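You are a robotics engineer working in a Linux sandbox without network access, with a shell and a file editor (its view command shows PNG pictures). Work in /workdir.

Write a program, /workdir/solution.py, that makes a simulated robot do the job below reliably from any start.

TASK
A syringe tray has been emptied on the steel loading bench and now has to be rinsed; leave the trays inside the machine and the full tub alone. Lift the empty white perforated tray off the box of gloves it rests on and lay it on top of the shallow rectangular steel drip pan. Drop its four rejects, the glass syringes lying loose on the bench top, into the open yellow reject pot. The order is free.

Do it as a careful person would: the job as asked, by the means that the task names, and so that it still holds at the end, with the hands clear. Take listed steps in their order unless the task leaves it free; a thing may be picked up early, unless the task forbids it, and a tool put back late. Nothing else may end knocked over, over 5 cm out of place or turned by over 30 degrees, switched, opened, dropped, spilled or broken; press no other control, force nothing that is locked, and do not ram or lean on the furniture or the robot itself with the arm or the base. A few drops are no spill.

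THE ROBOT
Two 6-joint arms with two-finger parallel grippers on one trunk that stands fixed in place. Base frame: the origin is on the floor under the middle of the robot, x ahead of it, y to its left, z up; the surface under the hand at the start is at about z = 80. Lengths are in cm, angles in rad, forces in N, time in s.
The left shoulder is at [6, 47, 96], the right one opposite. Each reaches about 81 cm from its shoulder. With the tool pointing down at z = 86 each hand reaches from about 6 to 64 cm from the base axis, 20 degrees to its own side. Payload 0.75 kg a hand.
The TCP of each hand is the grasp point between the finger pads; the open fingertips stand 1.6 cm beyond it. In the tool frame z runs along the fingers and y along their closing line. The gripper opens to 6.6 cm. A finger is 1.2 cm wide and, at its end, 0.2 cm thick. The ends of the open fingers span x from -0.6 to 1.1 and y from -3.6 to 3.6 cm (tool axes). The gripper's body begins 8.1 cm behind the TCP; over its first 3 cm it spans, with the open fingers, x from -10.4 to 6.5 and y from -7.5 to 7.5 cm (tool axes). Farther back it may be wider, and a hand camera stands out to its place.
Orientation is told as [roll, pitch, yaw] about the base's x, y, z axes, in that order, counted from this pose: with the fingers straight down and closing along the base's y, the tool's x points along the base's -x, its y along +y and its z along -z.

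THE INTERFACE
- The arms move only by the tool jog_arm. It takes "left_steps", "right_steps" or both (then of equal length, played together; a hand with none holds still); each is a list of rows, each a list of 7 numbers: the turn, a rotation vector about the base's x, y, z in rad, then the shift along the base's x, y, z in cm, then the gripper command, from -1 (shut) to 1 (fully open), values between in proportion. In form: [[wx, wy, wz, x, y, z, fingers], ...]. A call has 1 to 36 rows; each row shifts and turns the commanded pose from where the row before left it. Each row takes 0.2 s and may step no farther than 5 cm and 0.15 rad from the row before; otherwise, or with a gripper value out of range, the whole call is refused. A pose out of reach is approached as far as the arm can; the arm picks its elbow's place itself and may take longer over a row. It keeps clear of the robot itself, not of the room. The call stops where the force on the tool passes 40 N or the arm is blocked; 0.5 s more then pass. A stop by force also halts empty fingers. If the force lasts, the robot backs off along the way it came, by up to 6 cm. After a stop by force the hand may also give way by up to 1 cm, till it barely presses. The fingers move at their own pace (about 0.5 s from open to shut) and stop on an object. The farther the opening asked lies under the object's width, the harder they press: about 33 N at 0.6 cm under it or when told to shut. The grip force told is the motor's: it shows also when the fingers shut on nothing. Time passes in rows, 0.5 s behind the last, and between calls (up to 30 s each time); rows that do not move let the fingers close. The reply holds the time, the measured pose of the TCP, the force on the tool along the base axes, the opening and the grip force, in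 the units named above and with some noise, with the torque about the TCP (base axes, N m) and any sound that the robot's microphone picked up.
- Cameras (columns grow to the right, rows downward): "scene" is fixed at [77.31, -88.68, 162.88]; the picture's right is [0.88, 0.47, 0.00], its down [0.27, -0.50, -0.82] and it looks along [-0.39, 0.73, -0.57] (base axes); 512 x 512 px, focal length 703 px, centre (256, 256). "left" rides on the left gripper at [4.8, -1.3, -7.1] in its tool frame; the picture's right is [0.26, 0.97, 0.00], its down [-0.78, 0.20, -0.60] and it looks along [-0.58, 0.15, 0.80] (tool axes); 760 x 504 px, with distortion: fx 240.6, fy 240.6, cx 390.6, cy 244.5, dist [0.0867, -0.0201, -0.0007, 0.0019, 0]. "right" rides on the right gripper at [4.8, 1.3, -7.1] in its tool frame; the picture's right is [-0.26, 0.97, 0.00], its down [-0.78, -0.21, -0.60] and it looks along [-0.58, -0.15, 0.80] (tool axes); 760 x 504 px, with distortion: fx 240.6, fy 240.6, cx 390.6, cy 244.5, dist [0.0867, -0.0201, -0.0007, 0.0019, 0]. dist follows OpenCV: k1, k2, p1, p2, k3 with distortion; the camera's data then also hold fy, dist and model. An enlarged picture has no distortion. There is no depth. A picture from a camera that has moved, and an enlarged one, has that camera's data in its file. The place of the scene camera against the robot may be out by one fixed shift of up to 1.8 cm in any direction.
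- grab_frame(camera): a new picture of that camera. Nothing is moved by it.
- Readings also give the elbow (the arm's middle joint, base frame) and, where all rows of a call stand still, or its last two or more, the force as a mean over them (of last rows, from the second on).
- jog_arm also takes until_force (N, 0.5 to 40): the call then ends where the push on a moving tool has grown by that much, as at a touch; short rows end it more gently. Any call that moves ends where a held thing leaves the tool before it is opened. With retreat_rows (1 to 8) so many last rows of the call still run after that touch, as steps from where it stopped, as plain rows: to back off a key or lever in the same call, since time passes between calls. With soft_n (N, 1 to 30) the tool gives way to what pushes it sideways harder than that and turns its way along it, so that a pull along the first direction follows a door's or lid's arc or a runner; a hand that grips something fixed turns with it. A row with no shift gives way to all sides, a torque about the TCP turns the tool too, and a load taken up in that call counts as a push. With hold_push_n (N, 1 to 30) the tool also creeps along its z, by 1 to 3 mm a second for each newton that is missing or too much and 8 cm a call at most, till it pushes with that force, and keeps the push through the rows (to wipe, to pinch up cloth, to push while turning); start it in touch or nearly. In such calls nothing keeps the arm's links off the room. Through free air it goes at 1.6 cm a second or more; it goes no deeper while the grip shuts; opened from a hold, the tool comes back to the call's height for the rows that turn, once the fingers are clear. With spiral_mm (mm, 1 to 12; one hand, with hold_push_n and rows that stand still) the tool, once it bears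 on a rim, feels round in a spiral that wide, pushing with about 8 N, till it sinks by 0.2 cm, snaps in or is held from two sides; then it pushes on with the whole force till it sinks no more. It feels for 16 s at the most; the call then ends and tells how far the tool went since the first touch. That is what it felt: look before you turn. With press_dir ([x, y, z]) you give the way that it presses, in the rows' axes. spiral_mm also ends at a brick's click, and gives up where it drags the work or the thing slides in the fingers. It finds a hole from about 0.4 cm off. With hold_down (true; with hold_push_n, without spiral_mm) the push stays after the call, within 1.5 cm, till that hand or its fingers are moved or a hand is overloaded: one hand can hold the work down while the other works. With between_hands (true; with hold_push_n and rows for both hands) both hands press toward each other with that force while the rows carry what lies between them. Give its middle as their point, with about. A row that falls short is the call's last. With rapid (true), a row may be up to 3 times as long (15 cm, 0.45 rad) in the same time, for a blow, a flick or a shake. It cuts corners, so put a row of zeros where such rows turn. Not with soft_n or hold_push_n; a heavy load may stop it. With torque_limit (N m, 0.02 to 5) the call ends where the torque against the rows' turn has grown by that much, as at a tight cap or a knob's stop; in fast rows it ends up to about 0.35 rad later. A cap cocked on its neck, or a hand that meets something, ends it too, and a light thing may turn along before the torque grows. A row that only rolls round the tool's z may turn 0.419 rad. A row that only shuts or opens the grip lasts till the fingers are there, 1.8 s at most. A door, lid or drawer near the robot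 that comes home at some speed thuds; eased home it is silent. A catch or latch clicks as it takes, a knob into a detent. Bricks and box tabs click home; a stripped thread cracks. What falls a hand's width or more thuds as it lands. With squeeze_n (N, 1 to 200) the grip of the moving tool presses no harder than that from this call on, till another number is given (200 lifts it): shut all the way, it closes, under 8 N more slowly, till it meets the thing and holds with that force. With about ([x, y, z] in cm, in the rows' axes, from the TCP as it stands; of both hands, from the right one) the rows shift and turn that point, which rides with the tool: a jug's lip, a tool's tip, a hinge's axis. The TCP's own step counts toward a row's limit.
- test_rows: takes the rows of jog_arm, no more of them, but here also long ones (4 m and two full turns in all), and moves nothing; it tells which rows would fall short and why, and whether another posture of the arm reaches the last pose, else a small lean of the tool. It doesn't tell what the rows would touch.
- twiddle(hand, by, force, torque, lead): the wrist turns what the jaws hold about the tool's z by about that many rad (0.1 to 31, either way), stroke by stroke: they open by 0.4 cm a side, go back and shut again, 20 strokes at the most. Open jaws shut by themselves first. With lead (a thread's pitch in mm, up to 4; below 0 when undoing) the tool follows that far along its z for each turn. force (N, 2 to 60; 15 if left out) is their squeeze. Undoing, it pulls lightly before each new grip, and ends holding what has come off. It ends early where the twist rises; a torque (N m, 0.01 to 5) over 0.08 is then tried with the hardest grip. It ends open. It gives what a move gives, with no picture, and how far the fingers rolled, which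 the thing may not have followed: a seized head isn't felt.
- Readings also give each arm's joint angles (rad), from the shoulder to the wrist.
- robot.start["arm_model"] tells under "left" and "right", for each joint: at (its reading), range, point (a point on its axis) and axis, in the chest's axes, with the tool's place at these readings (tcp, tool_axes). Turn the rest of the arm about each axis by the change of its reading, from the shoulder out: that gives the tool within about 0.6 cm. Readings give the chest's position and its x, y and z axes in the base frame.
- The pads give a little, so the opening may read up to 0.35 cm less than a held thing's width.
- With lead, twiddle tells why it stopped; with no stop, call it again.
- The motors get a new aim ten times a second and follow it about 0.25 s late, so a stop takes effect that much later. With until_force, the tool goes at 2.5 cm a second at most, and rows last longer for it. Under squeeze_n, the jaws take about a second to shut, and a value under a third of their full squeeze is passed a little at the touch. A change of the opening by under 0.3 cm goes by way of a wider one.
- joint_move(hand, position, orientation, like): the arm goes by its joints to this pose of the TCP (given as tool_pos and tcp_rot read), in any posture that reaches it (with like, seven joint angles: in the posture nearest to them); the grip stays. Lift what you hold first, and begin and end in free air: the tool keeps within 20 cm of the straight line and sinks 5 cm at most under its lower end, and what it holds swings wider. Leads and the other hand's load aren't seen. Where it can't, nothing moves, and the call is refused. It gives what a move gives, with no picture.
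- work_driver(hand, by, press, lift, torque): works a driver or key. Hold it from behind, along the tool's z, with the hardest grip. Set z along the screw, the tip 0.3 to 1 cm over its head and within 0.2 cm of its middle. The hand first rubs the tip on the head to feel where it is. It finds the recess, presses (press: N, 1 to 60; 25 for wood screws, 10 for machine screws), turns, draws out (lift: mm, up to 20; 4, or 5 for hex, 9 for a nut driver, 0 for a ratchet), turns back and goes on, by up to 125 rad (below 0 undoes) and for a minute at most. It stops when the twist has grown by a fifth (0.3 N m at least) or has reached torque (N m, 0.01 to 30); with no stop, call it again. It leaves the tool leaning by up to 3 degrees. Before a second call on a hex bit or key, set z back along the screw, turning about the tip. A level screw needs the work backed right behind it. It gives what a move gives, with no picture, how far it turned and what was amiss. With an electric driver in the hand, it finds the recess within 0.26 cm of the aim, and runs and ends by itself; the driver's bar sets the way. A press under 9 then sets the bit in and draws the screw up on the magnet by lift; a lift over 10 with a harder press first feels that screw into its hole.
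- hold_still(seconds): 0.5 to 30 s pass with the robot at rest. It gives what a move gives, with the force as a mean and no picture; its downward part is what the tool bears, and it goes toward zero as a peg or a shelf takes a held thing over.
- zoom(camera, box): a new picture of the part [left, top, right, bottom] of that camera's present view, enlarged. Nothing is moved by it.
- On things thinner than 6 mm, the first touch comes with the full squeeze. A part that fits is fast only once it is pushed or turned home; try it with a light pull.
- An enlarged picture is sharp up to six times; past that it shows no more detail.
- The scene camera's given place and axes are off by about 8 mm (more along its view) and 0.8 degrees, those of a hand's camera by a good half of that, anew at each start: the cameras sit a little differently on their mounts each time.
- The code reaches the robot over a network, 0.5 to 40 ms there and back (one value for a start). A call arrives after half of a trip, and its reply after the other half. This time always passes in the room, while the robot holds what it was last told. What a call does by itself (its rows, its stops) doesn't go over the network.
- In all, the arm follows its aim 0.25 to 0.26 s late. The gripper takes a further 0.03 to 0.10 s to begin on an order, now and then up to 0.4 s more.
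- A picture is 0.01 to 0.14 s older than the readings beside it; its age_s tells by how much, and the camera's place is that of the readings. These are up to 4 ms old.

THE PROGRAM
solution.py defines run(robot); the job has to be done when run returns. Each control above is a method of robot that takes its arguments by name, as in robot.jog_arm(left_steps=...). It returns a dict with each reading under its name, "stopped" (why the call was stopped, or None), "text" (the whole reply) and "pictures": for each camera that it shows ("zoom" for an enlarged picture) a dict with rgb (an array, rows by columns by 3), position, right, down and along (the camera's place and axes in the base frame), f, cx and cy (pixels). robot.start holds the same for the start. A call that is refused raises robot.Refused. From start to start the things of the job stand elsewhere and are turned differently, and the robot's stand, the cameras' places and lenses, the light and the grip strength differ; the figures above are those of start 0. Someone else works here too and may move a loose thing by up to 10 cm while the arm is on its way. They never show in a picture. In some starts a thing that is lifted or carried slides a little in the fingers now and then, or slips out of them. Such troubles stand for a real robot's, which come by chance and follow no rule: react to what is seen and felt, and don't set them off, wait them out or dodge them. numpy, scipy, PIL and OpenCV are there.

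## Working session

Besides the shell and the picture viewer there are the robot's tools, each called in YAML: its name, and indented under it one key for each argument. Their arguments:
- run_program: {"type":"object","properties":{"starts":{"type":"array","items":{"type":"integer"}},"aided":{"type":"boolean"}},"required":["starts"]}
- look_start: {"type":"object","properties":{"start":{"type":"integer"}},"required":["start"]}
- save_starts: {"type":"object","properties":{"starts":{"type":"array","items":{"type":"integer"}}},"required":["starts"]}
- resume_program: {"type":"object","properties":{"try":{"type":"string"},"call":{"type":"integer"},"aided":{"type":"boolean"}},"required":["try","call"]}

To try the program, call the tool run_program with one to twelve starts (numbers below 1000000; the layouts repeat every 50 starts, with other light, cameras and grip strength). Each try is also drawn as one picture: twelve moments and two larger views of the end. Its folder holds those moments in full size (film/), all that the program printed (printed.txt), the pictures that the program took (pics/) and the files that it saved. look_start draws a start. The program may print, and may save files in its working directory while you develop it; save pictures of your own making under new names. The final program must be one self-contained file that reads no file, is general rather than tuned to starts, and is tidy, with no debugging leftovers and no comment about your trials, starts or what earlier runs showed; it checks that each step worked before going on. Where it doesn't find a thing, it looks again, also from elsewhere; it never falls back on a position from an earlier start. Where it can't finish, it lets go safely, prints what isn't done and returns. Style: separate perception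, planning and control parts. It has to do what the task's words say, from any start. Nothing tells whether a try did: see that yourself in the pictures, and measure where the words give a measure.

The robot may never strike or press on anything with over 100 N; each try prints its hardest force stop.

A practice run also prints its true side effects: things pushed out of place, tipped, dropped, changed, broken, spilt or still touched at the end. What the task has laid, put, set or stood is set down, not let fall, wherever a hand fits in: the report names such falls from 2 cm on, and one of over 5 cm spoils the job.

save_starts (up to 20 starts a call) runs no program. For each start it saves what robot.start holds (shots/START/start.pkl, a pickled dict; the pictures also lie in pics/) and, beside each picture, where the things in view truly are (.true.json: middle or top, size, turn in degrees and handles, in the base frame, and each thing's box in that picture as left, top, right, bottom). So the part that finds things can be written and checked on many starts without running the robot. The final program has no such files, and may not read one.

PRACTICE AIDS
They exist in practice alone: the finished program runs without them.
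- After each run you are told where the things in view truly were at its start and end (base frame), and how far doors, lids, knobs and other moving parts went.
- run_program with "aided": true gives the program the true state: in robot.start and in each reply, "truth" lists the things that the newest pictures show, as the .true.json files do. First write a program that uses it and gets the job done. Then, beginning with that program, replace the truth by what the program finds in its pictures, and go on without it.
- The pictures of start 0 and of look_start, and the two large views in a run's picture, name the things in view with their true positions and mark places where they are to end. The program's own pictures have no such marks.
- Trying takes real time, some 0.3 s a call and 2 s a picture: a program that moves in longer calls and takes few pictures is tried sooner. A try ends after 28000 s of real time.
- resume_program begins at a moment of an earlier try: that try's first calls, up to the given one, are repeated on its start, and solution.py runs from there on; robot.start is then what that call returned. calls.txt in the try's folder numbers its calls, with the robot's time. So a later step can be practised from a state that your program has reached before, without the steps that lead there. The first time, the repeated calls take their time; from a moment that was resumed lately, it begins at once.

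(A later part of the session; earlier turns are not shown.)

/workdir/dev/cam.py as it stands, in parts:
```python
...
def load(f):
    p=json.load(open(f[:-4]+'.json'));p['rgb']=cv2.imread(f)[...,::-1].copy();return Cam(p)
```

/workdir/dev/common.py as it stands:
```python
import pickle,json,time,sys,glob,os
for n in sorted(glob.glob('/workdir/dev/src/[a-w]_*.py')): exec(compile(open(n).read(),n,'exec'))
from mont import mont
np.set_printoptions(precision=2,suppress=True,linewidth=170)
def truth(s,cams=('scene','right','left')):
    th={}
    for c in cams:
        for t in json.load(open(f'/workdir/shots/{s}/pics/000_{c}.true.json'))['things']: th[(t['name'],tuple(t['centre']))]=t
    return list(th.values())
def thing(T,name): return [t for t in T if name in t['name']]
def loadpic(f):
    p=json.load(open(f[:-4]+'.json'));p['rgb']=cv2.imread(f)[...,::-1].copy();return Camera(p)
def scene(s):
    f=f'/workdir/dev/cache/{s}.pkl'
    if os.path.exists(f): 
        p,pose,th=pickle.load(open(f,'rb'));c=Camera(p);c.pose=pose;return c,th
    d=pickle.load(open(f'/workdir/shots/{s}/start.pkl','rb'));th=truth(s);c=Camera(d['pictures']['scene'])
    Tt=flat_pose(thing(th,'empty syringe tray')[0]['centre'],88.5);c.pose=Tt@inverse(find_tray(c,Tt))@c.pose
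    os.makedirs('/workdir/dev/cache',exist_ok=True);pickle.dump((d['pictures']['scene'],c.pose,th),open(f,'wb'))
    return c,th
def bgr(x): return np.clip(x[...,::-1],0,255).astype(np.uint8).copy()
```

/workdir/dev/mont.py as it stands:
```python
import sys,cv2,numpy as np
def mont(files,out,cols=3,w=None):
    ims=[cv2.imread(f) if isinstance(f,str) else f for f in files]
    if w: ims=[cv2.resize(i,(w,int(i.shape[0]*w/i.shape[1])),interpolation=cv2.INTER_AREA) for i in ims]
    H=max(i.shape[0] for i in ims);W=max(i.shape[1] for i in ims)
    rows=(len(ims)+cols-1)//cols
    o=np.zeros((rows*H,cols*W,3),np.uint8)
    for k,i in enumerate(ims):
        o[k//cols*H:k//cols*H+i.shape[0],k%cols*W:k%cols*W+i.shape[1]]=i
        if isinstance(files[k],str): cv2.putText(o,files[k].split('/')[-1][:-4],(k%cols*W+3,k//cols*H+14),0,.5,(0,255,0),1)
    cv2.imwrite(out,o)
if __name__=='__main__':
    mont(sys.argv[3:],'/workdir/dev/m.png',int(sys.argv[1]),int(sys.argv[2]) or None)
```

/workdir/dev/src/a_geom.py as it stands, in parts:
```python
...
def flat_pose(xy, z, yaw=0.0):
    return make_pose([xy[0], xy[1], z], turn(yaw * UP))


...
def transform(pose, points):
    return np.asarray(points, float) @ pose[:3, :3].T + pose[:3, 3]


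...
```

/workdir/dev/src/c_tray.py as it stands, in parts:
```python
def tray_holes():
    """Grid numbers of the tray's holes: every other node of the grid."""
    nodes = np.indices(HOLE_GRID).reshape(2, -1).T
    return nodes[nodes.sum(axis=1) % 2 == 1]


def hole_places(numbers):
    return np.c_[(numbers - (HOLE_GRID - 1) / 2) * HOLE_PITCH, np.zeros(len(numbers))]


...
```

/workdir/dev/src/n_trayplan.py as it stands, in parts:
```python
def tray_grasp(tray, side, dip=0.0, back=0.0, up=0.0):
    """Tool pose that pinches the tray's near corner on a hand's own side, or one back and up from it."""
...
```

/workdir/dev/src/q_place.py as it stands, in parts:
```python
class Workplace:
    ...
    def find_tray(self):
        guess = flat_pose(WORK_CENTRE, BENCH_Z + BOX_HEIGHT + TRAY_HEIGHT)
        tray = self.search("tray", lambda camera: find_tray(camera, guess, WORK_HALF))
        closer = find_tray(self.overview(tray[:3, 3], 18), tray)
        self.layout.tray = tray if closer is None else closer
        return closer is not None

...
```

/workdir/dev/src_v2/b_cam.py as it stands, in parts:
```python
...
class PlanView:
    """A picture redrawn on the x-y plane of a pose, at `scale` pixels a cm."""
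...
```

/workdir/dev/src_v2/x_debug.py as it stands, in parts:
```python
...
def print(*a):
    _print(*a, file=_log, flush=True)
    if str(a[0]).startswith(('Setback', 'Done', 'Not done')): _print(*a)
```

```bash
cd /workdir/runs; for s in 1024 1029 1025; do echo == $s; awk '/tray plan/{f=1} f' 017_start$s/log.txt | grep -A22 -m1 "^   r .*joint_move" | sed -E 's/array//g' | cut -c1-170; ls 017_start$s/pics/*.png | awk -F/ '{print $3}' | tail -42 | tr '\n' ' '; echo; done
```

```text
== 1024
   r t=221.6 n=0 joint_move p=[ 46.31 -59.6  124.49] w=6.58 gf=0.1 F=[-0. -3.  8.] q=[-0.3  -0.4   2.2   0.01 -0.49 -0.01] 
   r t=228.2 n=30  p=[ 37.07 -15.32 110.31] w=6.58 gf=0.1 F=[1. 1. 7.] q=[ 0.77 -0.22  2.37 -0.1  -0.57  1.68] 
      scene tray (([ 50.72,  -0.03, 103.82]), ([ 0.9,  1.1, -0.7]))
      pot None
      hand tray (([ 52.66,  -0.11, 103.56]), ([-1.9, -1.2, -1.7]))
      err [-1.5  -0.38  0.03] [2.79 2.32 0.96]
   r t=231.0 n=7  p=[ 38.33 -14.36 102.65] w=6.58 gf=0.2 F=[-1.  1.  5.] q=[ 0.76  0.03  2.42 -0.09 -0.87  1.6 ] 
   r t=232.5 n=5  p=[ 41.24 -11.71 102.24] w=6.58 gf=0.1 F=[-10. -11.   1.] q=[ 0.77  0.13  2.28 -0.06 -0.81  1.57] 
   r t=234.1 n=5  p=[ 43.25  -9.2  102.71] w=6.58 gf=0.0 F=[ -9. -10.   2.] q=[ 0.78  0.2   2.15 -0.06 -0.77  1.57] 
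   r t=235.9 n=4 {'squeeze_n': 200} p=[ 43.3   -9.18 102.71] w=1.83 gf=25.4 F=[-9. -9.  1.] q=[ 0.78  0.2   2.15 -0.06 -0.77  1.57] 
      scene tray (([ 50.76,  -0.08, 103.76]), ([ 0.9,  1.2, -0.7]))
      tip None None
   l t=237.9 n=4  p=[ 42.22   8.05 102.92] w=6.61 gf=0.1 F=[-2.  5. -1.] q=[ 0.73  0.23  2.14 -0.32 -0.84  1.76] 
   l t=239.9 n=7  p=[ 37.24  13.82 102.43] w=6.61 gf=0.0 F=[ 10. -11.  -7.] q=[ 0.7   0.04  2.42 -0.34 -0.93  1.76] 
   l t=246.7 n=31  p=[ 46.86  59.8  124.31] w=6.61 gf=0.0 F=[ 3.  1. -9.] q=[-0.34 -0.39  2.17 -0.17 -0.44  0.16] 
      scene tray (([50.46,  0.08, 99.86]), ([-1.8, 22.5, -0.4]))
      err [-1.08 -0.27 -0.11] [ 0.77 23.53  0.78] tip None
      rest (([52.16, -8.84, 84.7 ]), ([  0.,   0., -24.]))
   r t=250.1 n=12  p=[ 42.43 -13.43  99.74] w=1.75 gf=24.7 F=[3. 2. 6.] q=[ 0.93  0.3   2.26  0.54 -1.15  0.98] 
      scene tray (([52.93, -9.01, 98.77]), ([ -5.6,   8.4, -23.9]))
      err [-1.03 -0.85  0.29] [ 9.88 21.17 -1.73] tip None
      pan under tray (([52.13, -8.97, 82.8 ]), ([0. , 0. , 4.9]))
      pot (([27.99, 10.72, 91.7 ]), ([0., 0., 0.]))
133_zoom.png 138_right.png 139_scene.png 141_scene.png 142_zoom.png 143_scene.png 144_scene.png 148_zoom.png 149_scene.png 150_left.png 155_left.png 157_zoom.png 160_zoom.png 162_zoom.png 164_zoom.png 168_zoom.png 169_scene.png 170_right.png 174_right.png 176_zoom.png 181_zoom.png 183_zoom.png 184_scene.png 185_scene.png 187_zoom.png 189_zoom.png 191_zoom.png 201_zoom.png 203_zoom.png 204_scene.png 205_right.png 207_zoom.png 208_scene.png 210_zoom.png 211_scene.png 213_zoom.png 215_zoom.png 217_zoom.png 222_right.png 223_zoom.png 228_scene.png 229_zoom.png 
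== 1029
   r t=222.6 n=0 joint_move p=[ 46.56 -59.51 124.15] w=6.57 gf=0.1 F=[ 2. -3.  7.] q=[-0.3  -0.39  2.2  -0.   -0.49  0.  ] 
   r t=229.3 n=30  p=[ 36.4  -14.76 112.18] w=6.57 gf=0.0 F=[2. 0. 6.] q=[ 0.78 -0.26  2.33 -0.15 -0.49  1.66] 
      scene tray (([ 50.25,   0.72, 105.33]), ([-1.7, -2. ,  1.1]))
      pot (([30.  ,  8.21, 91.7 ]), ([0., 0., 0.]))
      hand tray (([ 51.46,  -1.11, 106.31]), ([ 3.8,  2.1, -3.2]))
      err [-0.65  1.48 -0.72] [-5.57 -4.11  4.28]
   r t=231.8 n=6  p=[ 37.72 -15.87 104.91] w=6.57 gf=0.1 F=[2. 2. 8.] q=[ 0.76 -0.07  2.45 -0.06 -0.83  1.68] 
   r t=233.4 n=5  p=[ 40.45 -13.09 104.49] w=6.57 gf=0.1 F=[ -9. -10.  -0.] q=[ 0.77  0.05  2.32 -0.03 -0.81  1.67] 
   r t=234.9 n=5  p=[ 42.39 -10.63 104.93] w=6.57 gf=0.1 F=[ -9. -10.  -1.] q=[ 0.78  0.12  2.2  -0.01 -0.78  1.65] 
   r t=236.7 n=4 {'squeeze_n': 200} p=[ 42.39 -10.49 104.97] w=1.86 gf=25.8 F=[-10. -10.   0.] q=[ 0.78  0.12  2.2  -0.02 -0.77  1.65] 
      scene tray (([ 50.31,   0.68, 105.33]), ([-1.9, -1.9,  1.1]))
      tip None None
   l t=238.7 n=4  p=[ 41.2    9.52 103.03] w=6.58 gf=0.1 F=[-5.  3. -1.] q=[ 0.75  0.19  2.22 -0.23 -0.9   1.68] 
   l t=240.6 n=7  p=[ 36.3   15.37 102.16] w=6.58 gf=0.0 F=[ 8. -9. -5.] q=[ 0.71  0.02  2.5  -0.26 -1.    1.68] 
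   l t=247.4 n=30  p=[ 46.82  59.96 124.21] w=6.58 gf=0.0 F=[ 1.  2. -8.] q=[-0.35 -0.39  2.18 -0.2  -0.46  0.19] 
      scene tray (([ 50.4 ,   0.56, 102.23]), ([-2.3, 16.1, -0. ]))
      err [-0.38  1.44 -0.83] [-5.34 13.83  3.5 ] tip None
      rest (([57.98, -2.5 , 84.7 ]), ([ 0.,  0., -8.]))
   r t=249.3 n=5  p=[ 48.78 -11.76 100.09] w=1.76 gf=26.0 F=[-11.  -9.   4.] q=[ 0.69  0.35  2.08  0.01 -0.9   1.45] 
      scene tray (([57.91, -1.64, 98.07]), ([-7.4,  7.9, -6.9]))
      err [-0.33  1.7  -0.58] [-3.28 14.36  2.03] tip None
      pan under tray None
      pan under tray None
116_right.png 119_right.png 124_right.png 128_right.png 129_scene.png 131_right.png 132_scene.png 135_zoom.png 140_right.png 141_scene.png 143_scene.png 144_zoom.png 145_scene.png 146_scene.png 150_zoom.png 151_scene.png 152_left.png 157_left.png 159_zoom.png 162_zoom.png 164_zoom.png 166_zoom.png 170_zoom.png 171_scene.png 172_right.png 176_right.png 178_zoom.png 183_zoom.png 185_zoom.png 186_scene.png 187_right.png 189_zoom.png 190_scene.png 192_zoom.png 193_scene.png 195_zoom.png 197_zoom.png 199_zoom.png 205_right.png 206_zoom.png 210_scene.png 211_zoom.png 
== 1025
   r t=238.3 n=0 joint_move p=[ 46.41 -59.56 124.23] w=6.57 gf=0.0 F=[-1. -1.  6.] q=[-0.3  -0.4   2.2  -0.01 -0.48  0.01] ['stops so far: 2, the hardest at 40 N']
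   r t=244.5 n=28  p=[ 35.45 -15.31 111.35] w=6.57 gf=0.1 F=[ 2. -0.  8.] q=[ 0.82 -0.27  2.39  0.01 -0.57  1.55] ['stops so far: 2, the hardest at 40 N']
      scene tray (([ 49.57,  -0.11, 105.56]), ([ 0.8, -2. , -0.7]))
      pot (([35.24, 11.66, 91.7 ]), ([0., 0., 0.]))
      hand tray None
   r t=246.3 n=3  p=[ 35.25 -15.16 111.97] w=6.57 gf=0.1 F=[  1.   1. -11.] q=[ 0.82 -0.29  2.37 -0.05 -0.51  1.6 ] ['stops so far: 2, the hardest at 40 N']
      scene tray (([ 49.58,  -0.12, 105.56]), ([ 0.8, -2. , -0.7]))
      pot (([35.24, 11.66, 91.7 ]), ([0., 0., 0.]))
      hand tray (([ 48.74,  -0.28, 107.53]), ([ 2. , -2.7, -3. ]))
      err [ 1.38 -0.12 -1.64] [-1.21  0.67  2.26]
   r t=248.8 n=6  p=[ 34.58 -15.17 107.34] w=6.57 gf=0.1 F=[ 3.  0. 10.] q=[ 0.88 -0.14  2.49  0.11 -0.88  1.49] ['stops so far: 2, the hardest at 40 N']
   r t=249.9 n=3  p=[ 34.66 -14.72 105.36] w=6.57 gf=0.1 F=[3. 0. 9.] q=[ 0.89 -0.09  2.5   0.12 -0.9   1.48] ['stops so far: 2, the hardest at 40 N']
   r t=251.5 n=5  p=[ 36.98 -11.91 104.88] w=6.57 gf=0.1 F=[-10.  -9.   1.] q=[ 0.89  0.02  2.38  0.12 -0.88  1.48] ['stops so far: 2, the hardest at 40 N']
   r t=253.0 n=5  p=[ 39.3   -9.59 105.67] w=6.57 gf=0.2 F=[-10.  -9.  -0.] q=[ 0.87  0.09  2.25  0.1  -0.82  1.48] ['stops so far: 2, the hardest at 40 N']
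   r t=254.8 n=4 {'squeeze_n': 200} p=[ 39.39  -9.57 105.39] w=0.4 gf=31.2 F=[-7. -6. -0.] q=[ 0.87  0.09  2.25  0.1  -0.81  1.48] ['stops so far: 2, the hardest at 40 N'
   r t=256.3 n=3  p=[ 39.37  -9.52 105.42] w=6.59 gf=0.0 F=[-8. -6.  1.] q=[ 0.87  0.09  2.25  0.09 -0.81  1.48] ['stops so far: 2, the hardest at 40 N']
   r t=258.2 n=7  p=[ 34.46 -15.19 104.95] w=6.59 gf=0.1 F=[10. 10. -4.] q=[ 0.88 -0.11  2.52  0.1  -0.87  1.48] ['stops so far: 2, the hardest at 40 N']
Setback: the fingers missed the tray
      scene tray (([ 49.52,  -0.26, 105.59]), ([ 0.4, -1.7, -1.5]))
      err [ 0.47 -2.24 -0.98] [4.42 4.53 0.88] tip [-0.67  0.47 -0.02]
   l t=260.4 n=2  p=[ 41.29  11.7  104.35] w=1.7 gf=21.8 F=[0. 1. 6.] q=[ 0.73  0.15  2.27 -0.16 -0.98  1.66] ['stops so far: 2, the hardest at 40 N']
      scene tray (([ 50.14,  -0.05, 104.39]), ([ 0.1, -0.5, -0.2]))
      err [ 0.49 -2.19 -0.97] [4.42 4.56 0.67] tip [-0.68  0.41 -0.01]
156_zoom.png 161_right.png 162_scene.png 164_scene.png 165_zoom.png 166_scene.png 167_scene.png 170_zoom.png 171_scene.png 172_left.png 177_left.png 179_zoom.png 181_zoom.png 184_zoom.png 186_zoom.png 190_zoom.png 191_scene.png 192_right.png 194_zoom.png 195_scene.png 196_right.png 201_right.png 205_zoom.png 208_zoom.png 211_zoom.png 212_scene.png 213_right.png 218_right.png 220_zoom.png 224_zoom.png 229_zoom.png 231_zoom.png 232_scene.png 233_right.png 234_scene.png 236_zoom.png 238_zoom.png 240_zoom.png 245_right.png 246_zoom.png 251_scene.png 252_zoom.png 
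```

```bash
cd /workdir/dev; cat > t16.py <<'E'
from common import *
ims=[]
for s,h,z,g in (('1024','170_right','176_zoom',(50.7,0,103.8)),('1029','172_right','178_zoom',(50.2,.7,105.3)),('1025','196_right','194_zoom',(49.6,0,105.5))):
    d=f'/workdir/runs/017_start{s}/pics/'
    c=loadpic(d+h+'.png');T=find_tray(c,flat_pose(g[:2],g[2]));print(T[:3,3])
    ims.append(cv2.resize(bgr(c.rgb),(640,424)))
    v=PlanView(c,T,(16,16),20);im=bgr(v.rgb)
    for p in hole_places(tray_holes()): cv2.circle(im,tuple(((p[:2]+16)*20).astype(int)),2,(0,0,255),-1)
    ims.append(im)
    c=loadpic(d+z+'.png');T=find_tray(c,flat_pose(g[:2],g[2]));print(T[:3,3])
    v=PlanView(c,T,(16,16),20);im=bgr(v.rgb)
    for side in ('left','right'):
      for p in transform(tray_grasp(np.eye(4),side),[[0.25,0,1.6],[0,0,-3.3]]): cv2.circle(im,tuple(((p[:2]+16)*20).astype(int)),4,(0,0,255),-1)
    ims.append(im)
mont(ims,'m.png',3,560)
E
python3 t16.py
```

```text
[ 52.67  -0.1  103.56]
[ 50.97   0.05 104.28]
[ 51.46  -1.11 106.31]
[ 50.29   0.69 104.41]Traceback (most recent call last):
  File "/workdir/dev/t16.py", line 5, in <module>
    c=loadpic(d+h+'.png');T=find_tray(c,flat_pose(g[:2],g[2]));print(T[:3,3])
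                                                                     ~^^^^^^
TypeError: 'NoneType' object is not subscriptable
```

View /workdir/dev/m.png

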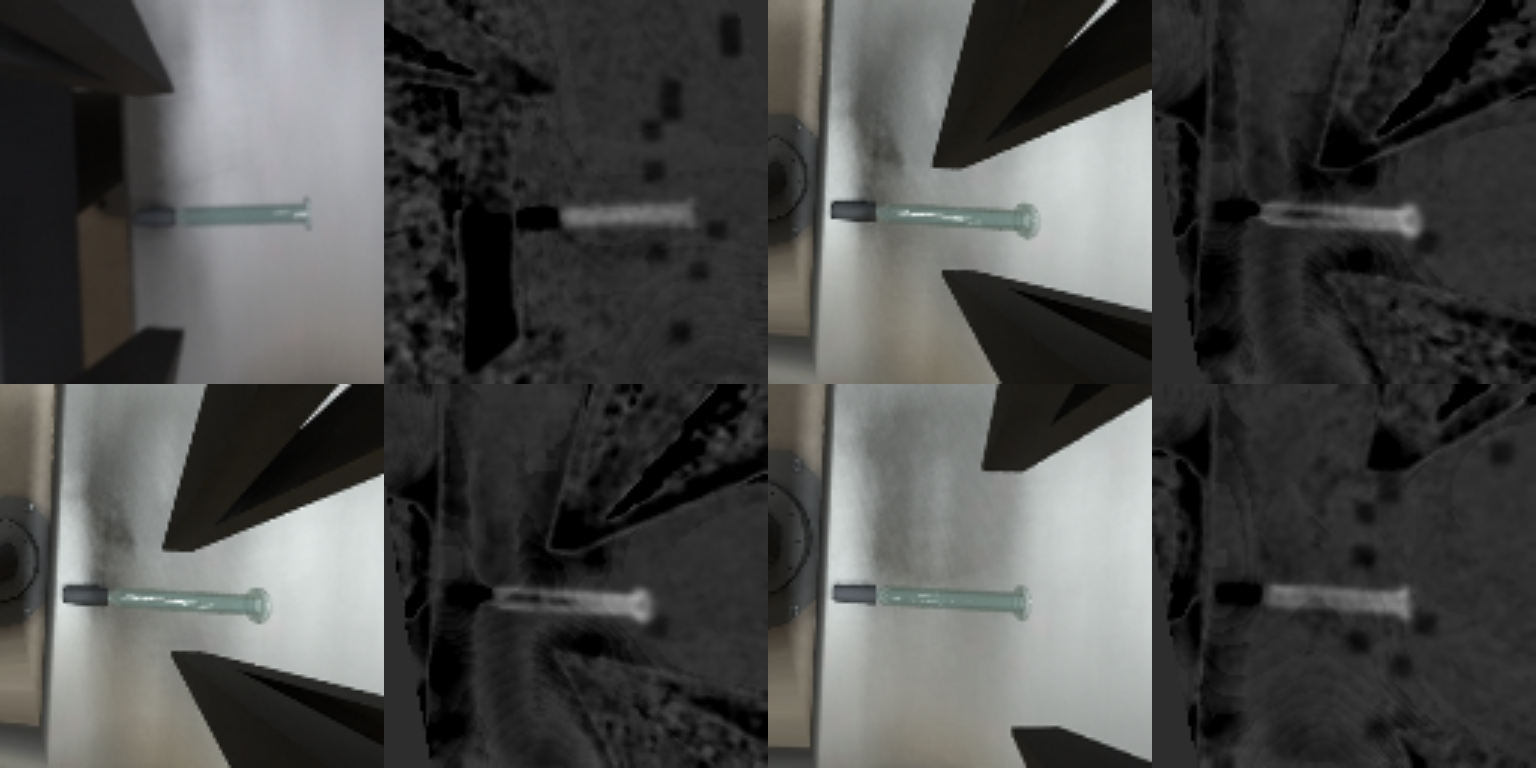

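```bash
cd /workdir/dev; rm m.png; sed -i "s/c=loadpic(d+h+'.png');T=find_tray(c,flat_pose(g\[:2\],g\[2\]));print(T\[:3,3\])/c=loadpic(d+h+'.png');T=find_tray(c,flat_pose(g[:2],g[2]));T=T if T is not None else flat_pose((48.74,-.28),107.53)@make_pose([0,0,0],turn(np.radians([2,-2.7,-3])))/" t16.py; python3 t16.py
```

```text
[ 50.97   0.05 104.28]
[ 50.29   0.69 104.41]
[ 49.55  -0.23 104.44]
```

View /workdir/dev/m.png

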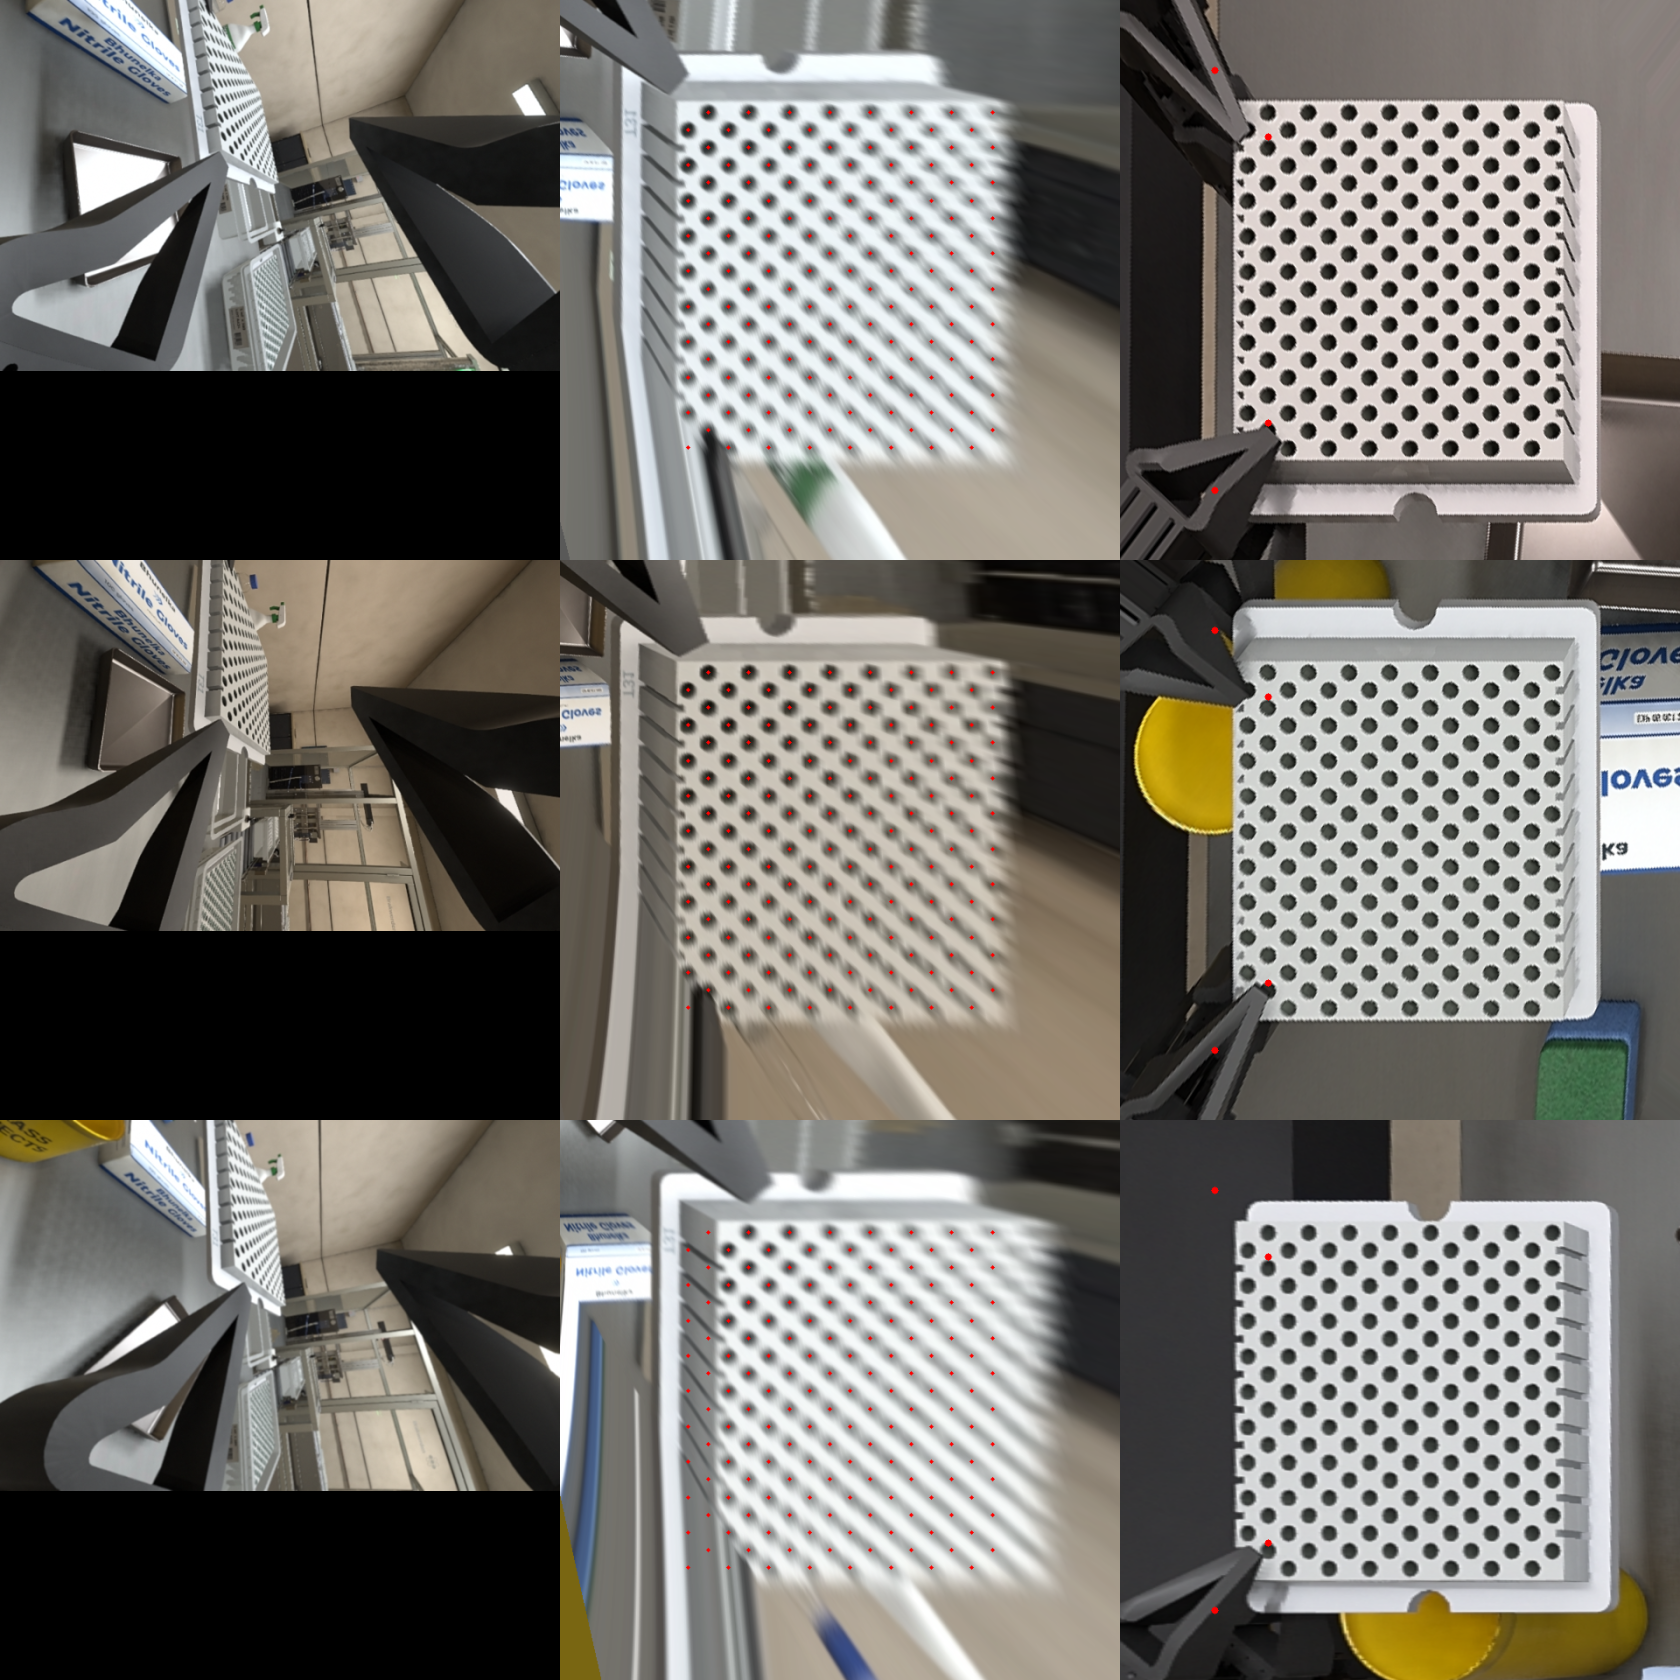

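```bash
cd /workdir/dev; python3 - <<'E'
import json,glob,numpy as np
out=[]
for f in sorted(glob.glob('/workdir/shots/*/pics/000_scene.json'),key=lambda f:int(f.split('/')[3]))+sorted(glob.glob('/workdir/runs/017*/pics/000_scene.json')):
    j=json.load(open(f));out.append(f"{f.split('/')[3]}:{[int(x) for x in j['position']]},{int(j['f'])}")
print('  '.join(out))
E
cd ../runs; for s in 1026 1031; do echo == $s; grep -B8 -m1 "syringe is not" 017_start$s/log.txt | sed -E 's/array//g' | cut -c1-170; done; echo == 1032; grep -B16 -m1 "does not see the pot" 017_start1032/log.txt | sed -E 's/array//g' | cut -c1-170; echo == 1025; grep -B4 "held up" 017_start1025/log.txt | cut -c1-170; echo == 1024;  grep -B8 "held up" 017_start1024/log.txt | cut -c1-170
```

```text
0:[77, -88, 162],703  1:[80, 52, 148],552  2:[93, 10, 176],438  3:[32, 89, 184],703  4:[112, 50, 166],413  5:[143, 15, 181],570  6:[88, 72, 170],670  7:[53, 80, 175],701  8:[90, 41, 183],410  9:[11, 83, 182],547  10:[84, -35, 149],501  11:[95, 57, 174],703  12:[113, -19, 160],501  13:[65, -47, 155],503  14:[102, 64, 155],421  15:[37, 64, 152],516  16:[86, -32, 161],449  17:[135, 31, 193],579  18:[-18, -33, 158],589  19:[66, 61, 160],552  20:[70, -34, 165],519  21:[86, 56, 180],444  22:[-28, -36, 157],516  23:[74, 63, 145],628  24:[112, 11, 159],458  25:[125, 46, 154],388  26:[112, -21, 145],674  27:[78, -89, 174],655  28:[71, -38, 165],459  29:[105, 23, 167],445  30:[88, 15, 182],437  31:[98, 80, 167],435  32:[104, 69, 152],417  33:[90, -27, 155],446  34:[60, -58, 155],499  35:[107, -23, 147],512  36:[117, 42, 154],388  37:[98, -34, 144],495  38:[72, -53, 153],478  39:[76, -35, 168],482  017_start1022:[81, -49, 149],497  017_start1023:[78, 59, 178],703  017_start1024:[94, 72, 164],449  017_start1025:[120, 13, 167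],431  017_start1026:[39, 65, 170],619  017_start1027:[49, -64, 158],539  017_start1028:[83, -35, 160],449  017_start1029:[90, -72, 174],683  017_start1030:[118, 0, 200],609  017_start1031:[37, 97, 175],703  017_start1032:[115, 12, 156],418  017_start6:[88, 72, 170],670
== 1026
      syr [25.87 -8.92] 183 0.043 0.44
      syr [25.62 -3.96] 183 0.047 0.43
   take right [ 26.12 -13.89] [180.   0.   0.   0.] 3.2 None
   r t=65.8 n=12  p=[ 25.59 -12.95  88.51] w=5.59 gf=0.0 F=[ 5. 12. -1.] q=[1.04 0.25 1.85 0.01 1.03 1.  ] 
      pot (([30.57,  9.61, 91.7 ]), ([0., 0., 0.]))
      syr [ 25.84 -14.12] 182 0.038 0.36
   r t=67.7 n=5  p=[ 26.   -12.8   84.52] w=3.2 gf=0.2 F=[-1. -2.  4.] q=[ 1.04  0.32  1.89 -0.    0.9   1.01] 
   r t=68.6 n=2  p=[ 25.58 -12.94  83.49] w=3.2 gf=0.0 F=[-3. -7.  2.] q=[ 1.05  0.35  1.9  -0.    0.9   1.02] 
Setback: the syringe is not where it was seen
== 1031
   r t=21.5 n=12  p=[ 33.51 -20.12  87.51] w=5.62 gf=0.1 F=[1. 3. 6.] q=[0.77 0.25 1.89 0.   1.   0.7 ] 
      pot (([33.79, 20.95, 91.7 ]), ([0., 0., 0.]))
      syr [ 32.5  -11.95] 187 0.035 0.32
      syr [ 32.95 -16.47] 187 0.031 0.41
   r t=23.6 n=4  p=[ 32.37 -19.52  83.75] w=3.19 gf=0.0 F=[3. 2. 6.] q=[0.81 0.31 1.94 0.   0.89 0.68] 
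   r t=24.6 n=2  p=[ 32.   -19.54  83.3 ] w=3.19 gf=0.2 F=[5. 4. 6.] q=[0.81 0.31 1.96 0.   0.87 0.68] 
   r t=25.5 n=2  p=[ 31.93 -19.62  83.25] w=3.19 gf=0.0 F=[3. 2. 1.] q=[0.81 0.31 1.96 0.   0.87 0.68] 
   r t=26.4 n=2  p=[ 31.79 -19.7   83.25] w=3.19 gf=0.0 F=[ 4.  2. -1.] q=[0.81 0.32 1.96 0.   0.88 0.69] 
Setback: the syringe is not where it was seen
== 1032
   l t=109.5 n=5  p=[23.43 -7.56 84.24] w=0.7 gf=16.9 F=[-1.  1. -9.] q=[ 1.35  0.9   0.88 -0.26  1.34  1.41] 
   drop (np.float64(1.0355377318434063), (np.float64(-0.40357638604884155), np.float64(0.6108652381980153), np.float64(1.0)))
   l t=112.1 n=7  p=[23.59 -9.27 98.47] w=0.7 gf=16.4 F=[  3. -16.  -1.] q=[ 1.35  0.69  0.83 -0.26  1.36  1.4 ] 
   l t=118.5 n=29  p=[ 28.63  22.93 103.06] w=0.7 gf=16.9 F=[  3. -12.   2.] q=[ 1.13 -0.51  2.44 -1.01  0.64  1.37] 
      pot in hand None
      pot (([33.55, 21.13, 91.7 ]), ([0., 0., 0.]))
   l t=120.5 n=5  p=[ 28.12  24.34 107.79] w=0.7 gf=16.6 F=[ 1. -8. -2.] q=[ 1.12 -0.66  2.44 -1.    0.64  1.36] 
      pot in hand None
      pot (([33.58, 21.15, 91.7 ]), ([0., 0., 0.]))
   l t=126.9 n=28  p=[22.9  -7.84 87.7 ] w=0.7 gf=16.8 F=[-4. 25. -1.] q=[ 1.37  0.83  0.92 -0.28  1.33  1.44] 
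   l t=128.4 n=5  p=[24.07 -8.58 82.78] w=0.7 gf=17.0 F=[-6. 24.  1.] q=[ 1.34  0.92  0.89 -0.26  1.25  1.41] 
   l t=129.4 n=2  p=[24.37 -8.56 82.63] w=0.7 gf=16.9 F=[-6. 20.  3.] q=[ 1.34  0.93  0.89 -0.27  1.25  1.41] 
   l t=131.7 n=9 {'hold_push_n': 2} p=[24.87 -8.85 81.76] w=0.7 gf=16.8 F=[-4. 11.  8.] q=[ 1.33  0.94  0.89 -0.27  1.22  1.41] 
   l t=133.2 n=4  p=[24.87 -9.04 81.77] w=2.16 gf=0.0 F=[-3. 13.  6.] q=[ 1.33  0.94  0.89 -0.27  1.21  1.41] 
   l t=135.0 n=6  p=[23.57 -7.97 84.28] w=2.17 gf=0.1 F=[ 1.  0. -8.] q=[ 1.35  0.9   0.88 -0.27  1.32  1.41] 
      pot (([33.58, 21.15, 91.7 ]), ([0., 0., 0.]))
Setback: the left hand's camera does not see the pot
== 1025
   r t=165.0 n=2  p=[34.88 13.64 95.99] w=0.68 gf=17.7 F=[-14. -32.  -7.] q=[ 1.13  0.93  0.5  -0.01  1.19  0.02] 
      pot in hand (array([34.9 , 11.17, 91.36]), array([0., 0., 0.]))
      pot (array([35.01, 11.32, 91.7 ]), array([0., 0., 0.]))
   r t=166.7 n=3  p=[34.81 13.44 90.74] w=0.68 gf=17.2 F=[-13. -27.  -5.] q=[ 1.13  0.94  0.66 -0.01  1.07  0.02] ['stops so far: 1, the hardest at 40 N', 'stopped in row
Setback: the right arm was held up: stopped in row 3 (right hand): the force on the tool passed its limit at 40 N (the readings are from after the stop); the commanded po
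--
   r t=177.5 n=2  p=[34.89 13.56 91.73] w=0.68 gf=17.6 F=[15. 33.  2.] q=[ 1.13  0.92  0.66 -0.01  1.06  0.01] ['stops so far: 1, the hardest at 40 N']
   r t=178.4 n=2  p=[35.01 13.53 92.08] w=0.68 gf=17.2 F=[-2. -3. -9.] q=[ 1.13  0.92  0.66 -0.01  1.06  0.02] ['stops so far: 1, the hardest at 40 N']
   r t=179.4 n=2  p=[35.12 13.6  93.14] w=0.68 gf=17.3 F=[ -1.  -2. -10.] q=[ 1.12  0.91  0.63 -0.01  1.08  0.01] ['stops so far: 1, the hardest at 40 N']
   r t=180.5 n=4  p=[35.18 13.64 94.11] w=2.17 gf=0.0 F=[-14. -27.  -7.] q=[ 1.12  0.9   0.63 -0.    1.08  0.01] ['heard: thud', 'stops so far: 2, the hardest at 40 N', '
Setback: the right arm was held up: stopped in row 2 (right hand): the force on the tool passed its limit at 40 N (the readings are from after the stop); the commanded po
== 1024
   r t=259.0 n=7  p=[ 42.57 -12.78  87.75] w=3.49 gf=0.1 F=[-2. -4. 12.] q=[ 0.95  0.67  2.19  0.53 -1.35  1.12] 
   r t=261.3 n=9  p=[ 43.18 -12.63  87.08] w=5.03 gf=0.3 F=[ 5. -6. 22.] q=[ 0.95  0.64  2.17  0.56 -1.23  1.09] 
   r t=263.0 n=10  p=[ 43.37 -12.69  86.93] w=5.62 gf=0.6 F=[2. 4. 1.] q=[ 0.95  0.63  2.16  0.6  -1.21  1.07] ['stops so far: 1, the hardest at 51 N', 'stopped in row 6 
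   r t=264.3 n=4  p=[ 43.22 -12.73  87.98] w=4.31 gf=0.7 F=[3. 3. 6.] q=[ 0.96  0.64  2.17  0.59 -1.28  1.09] ['stops so far: 1, the hardest at 51 N']
   r t=265.8 n=5  p=[ 42.59 -12.89  87.74] w=3.21 gf=0.5 F=[6. 5. 6.] q=[ 0.96  0.67  2.18  0.56 -1.35  1.11] ['stops so far: 1, the hardest at 51 N']
   r t=267.4 n=5  p=[ 42.11 -12.94  88.27] w=1.89 gf=0.2 F=[-1. -2. 15.] q=[ 0.96  0.69  2.19  0.55 -1.43  1.12] ['stops so far: 1, the hardest at 51 N']
   r t=268.9 n=4 {'squeeze_n': 200} p=[ 42.02 -12.87  88.34] w=0.45 gf=25.7 F=[-1.  0. 16.] q=[ 0.96  0.69  2.19  0.54 -1.44  1.12] ['stops so far: 1, the hardest at 51 N
   r t=271.5 n=10  p=[ 42.04 -13.08  96.33] w=0.45 gf=25.0 F=[  7.  11. -14.] q=[ 0.95  0.37  2.26  0.57 -1.16  0.98] ['stops so far: 1, the hardest at 51 N']
Setback: the right arm was held up: stopped in row 6 (right hand): the force on the tool passed its limit at 51 N (the readings are from after the stop); the commanded po
```

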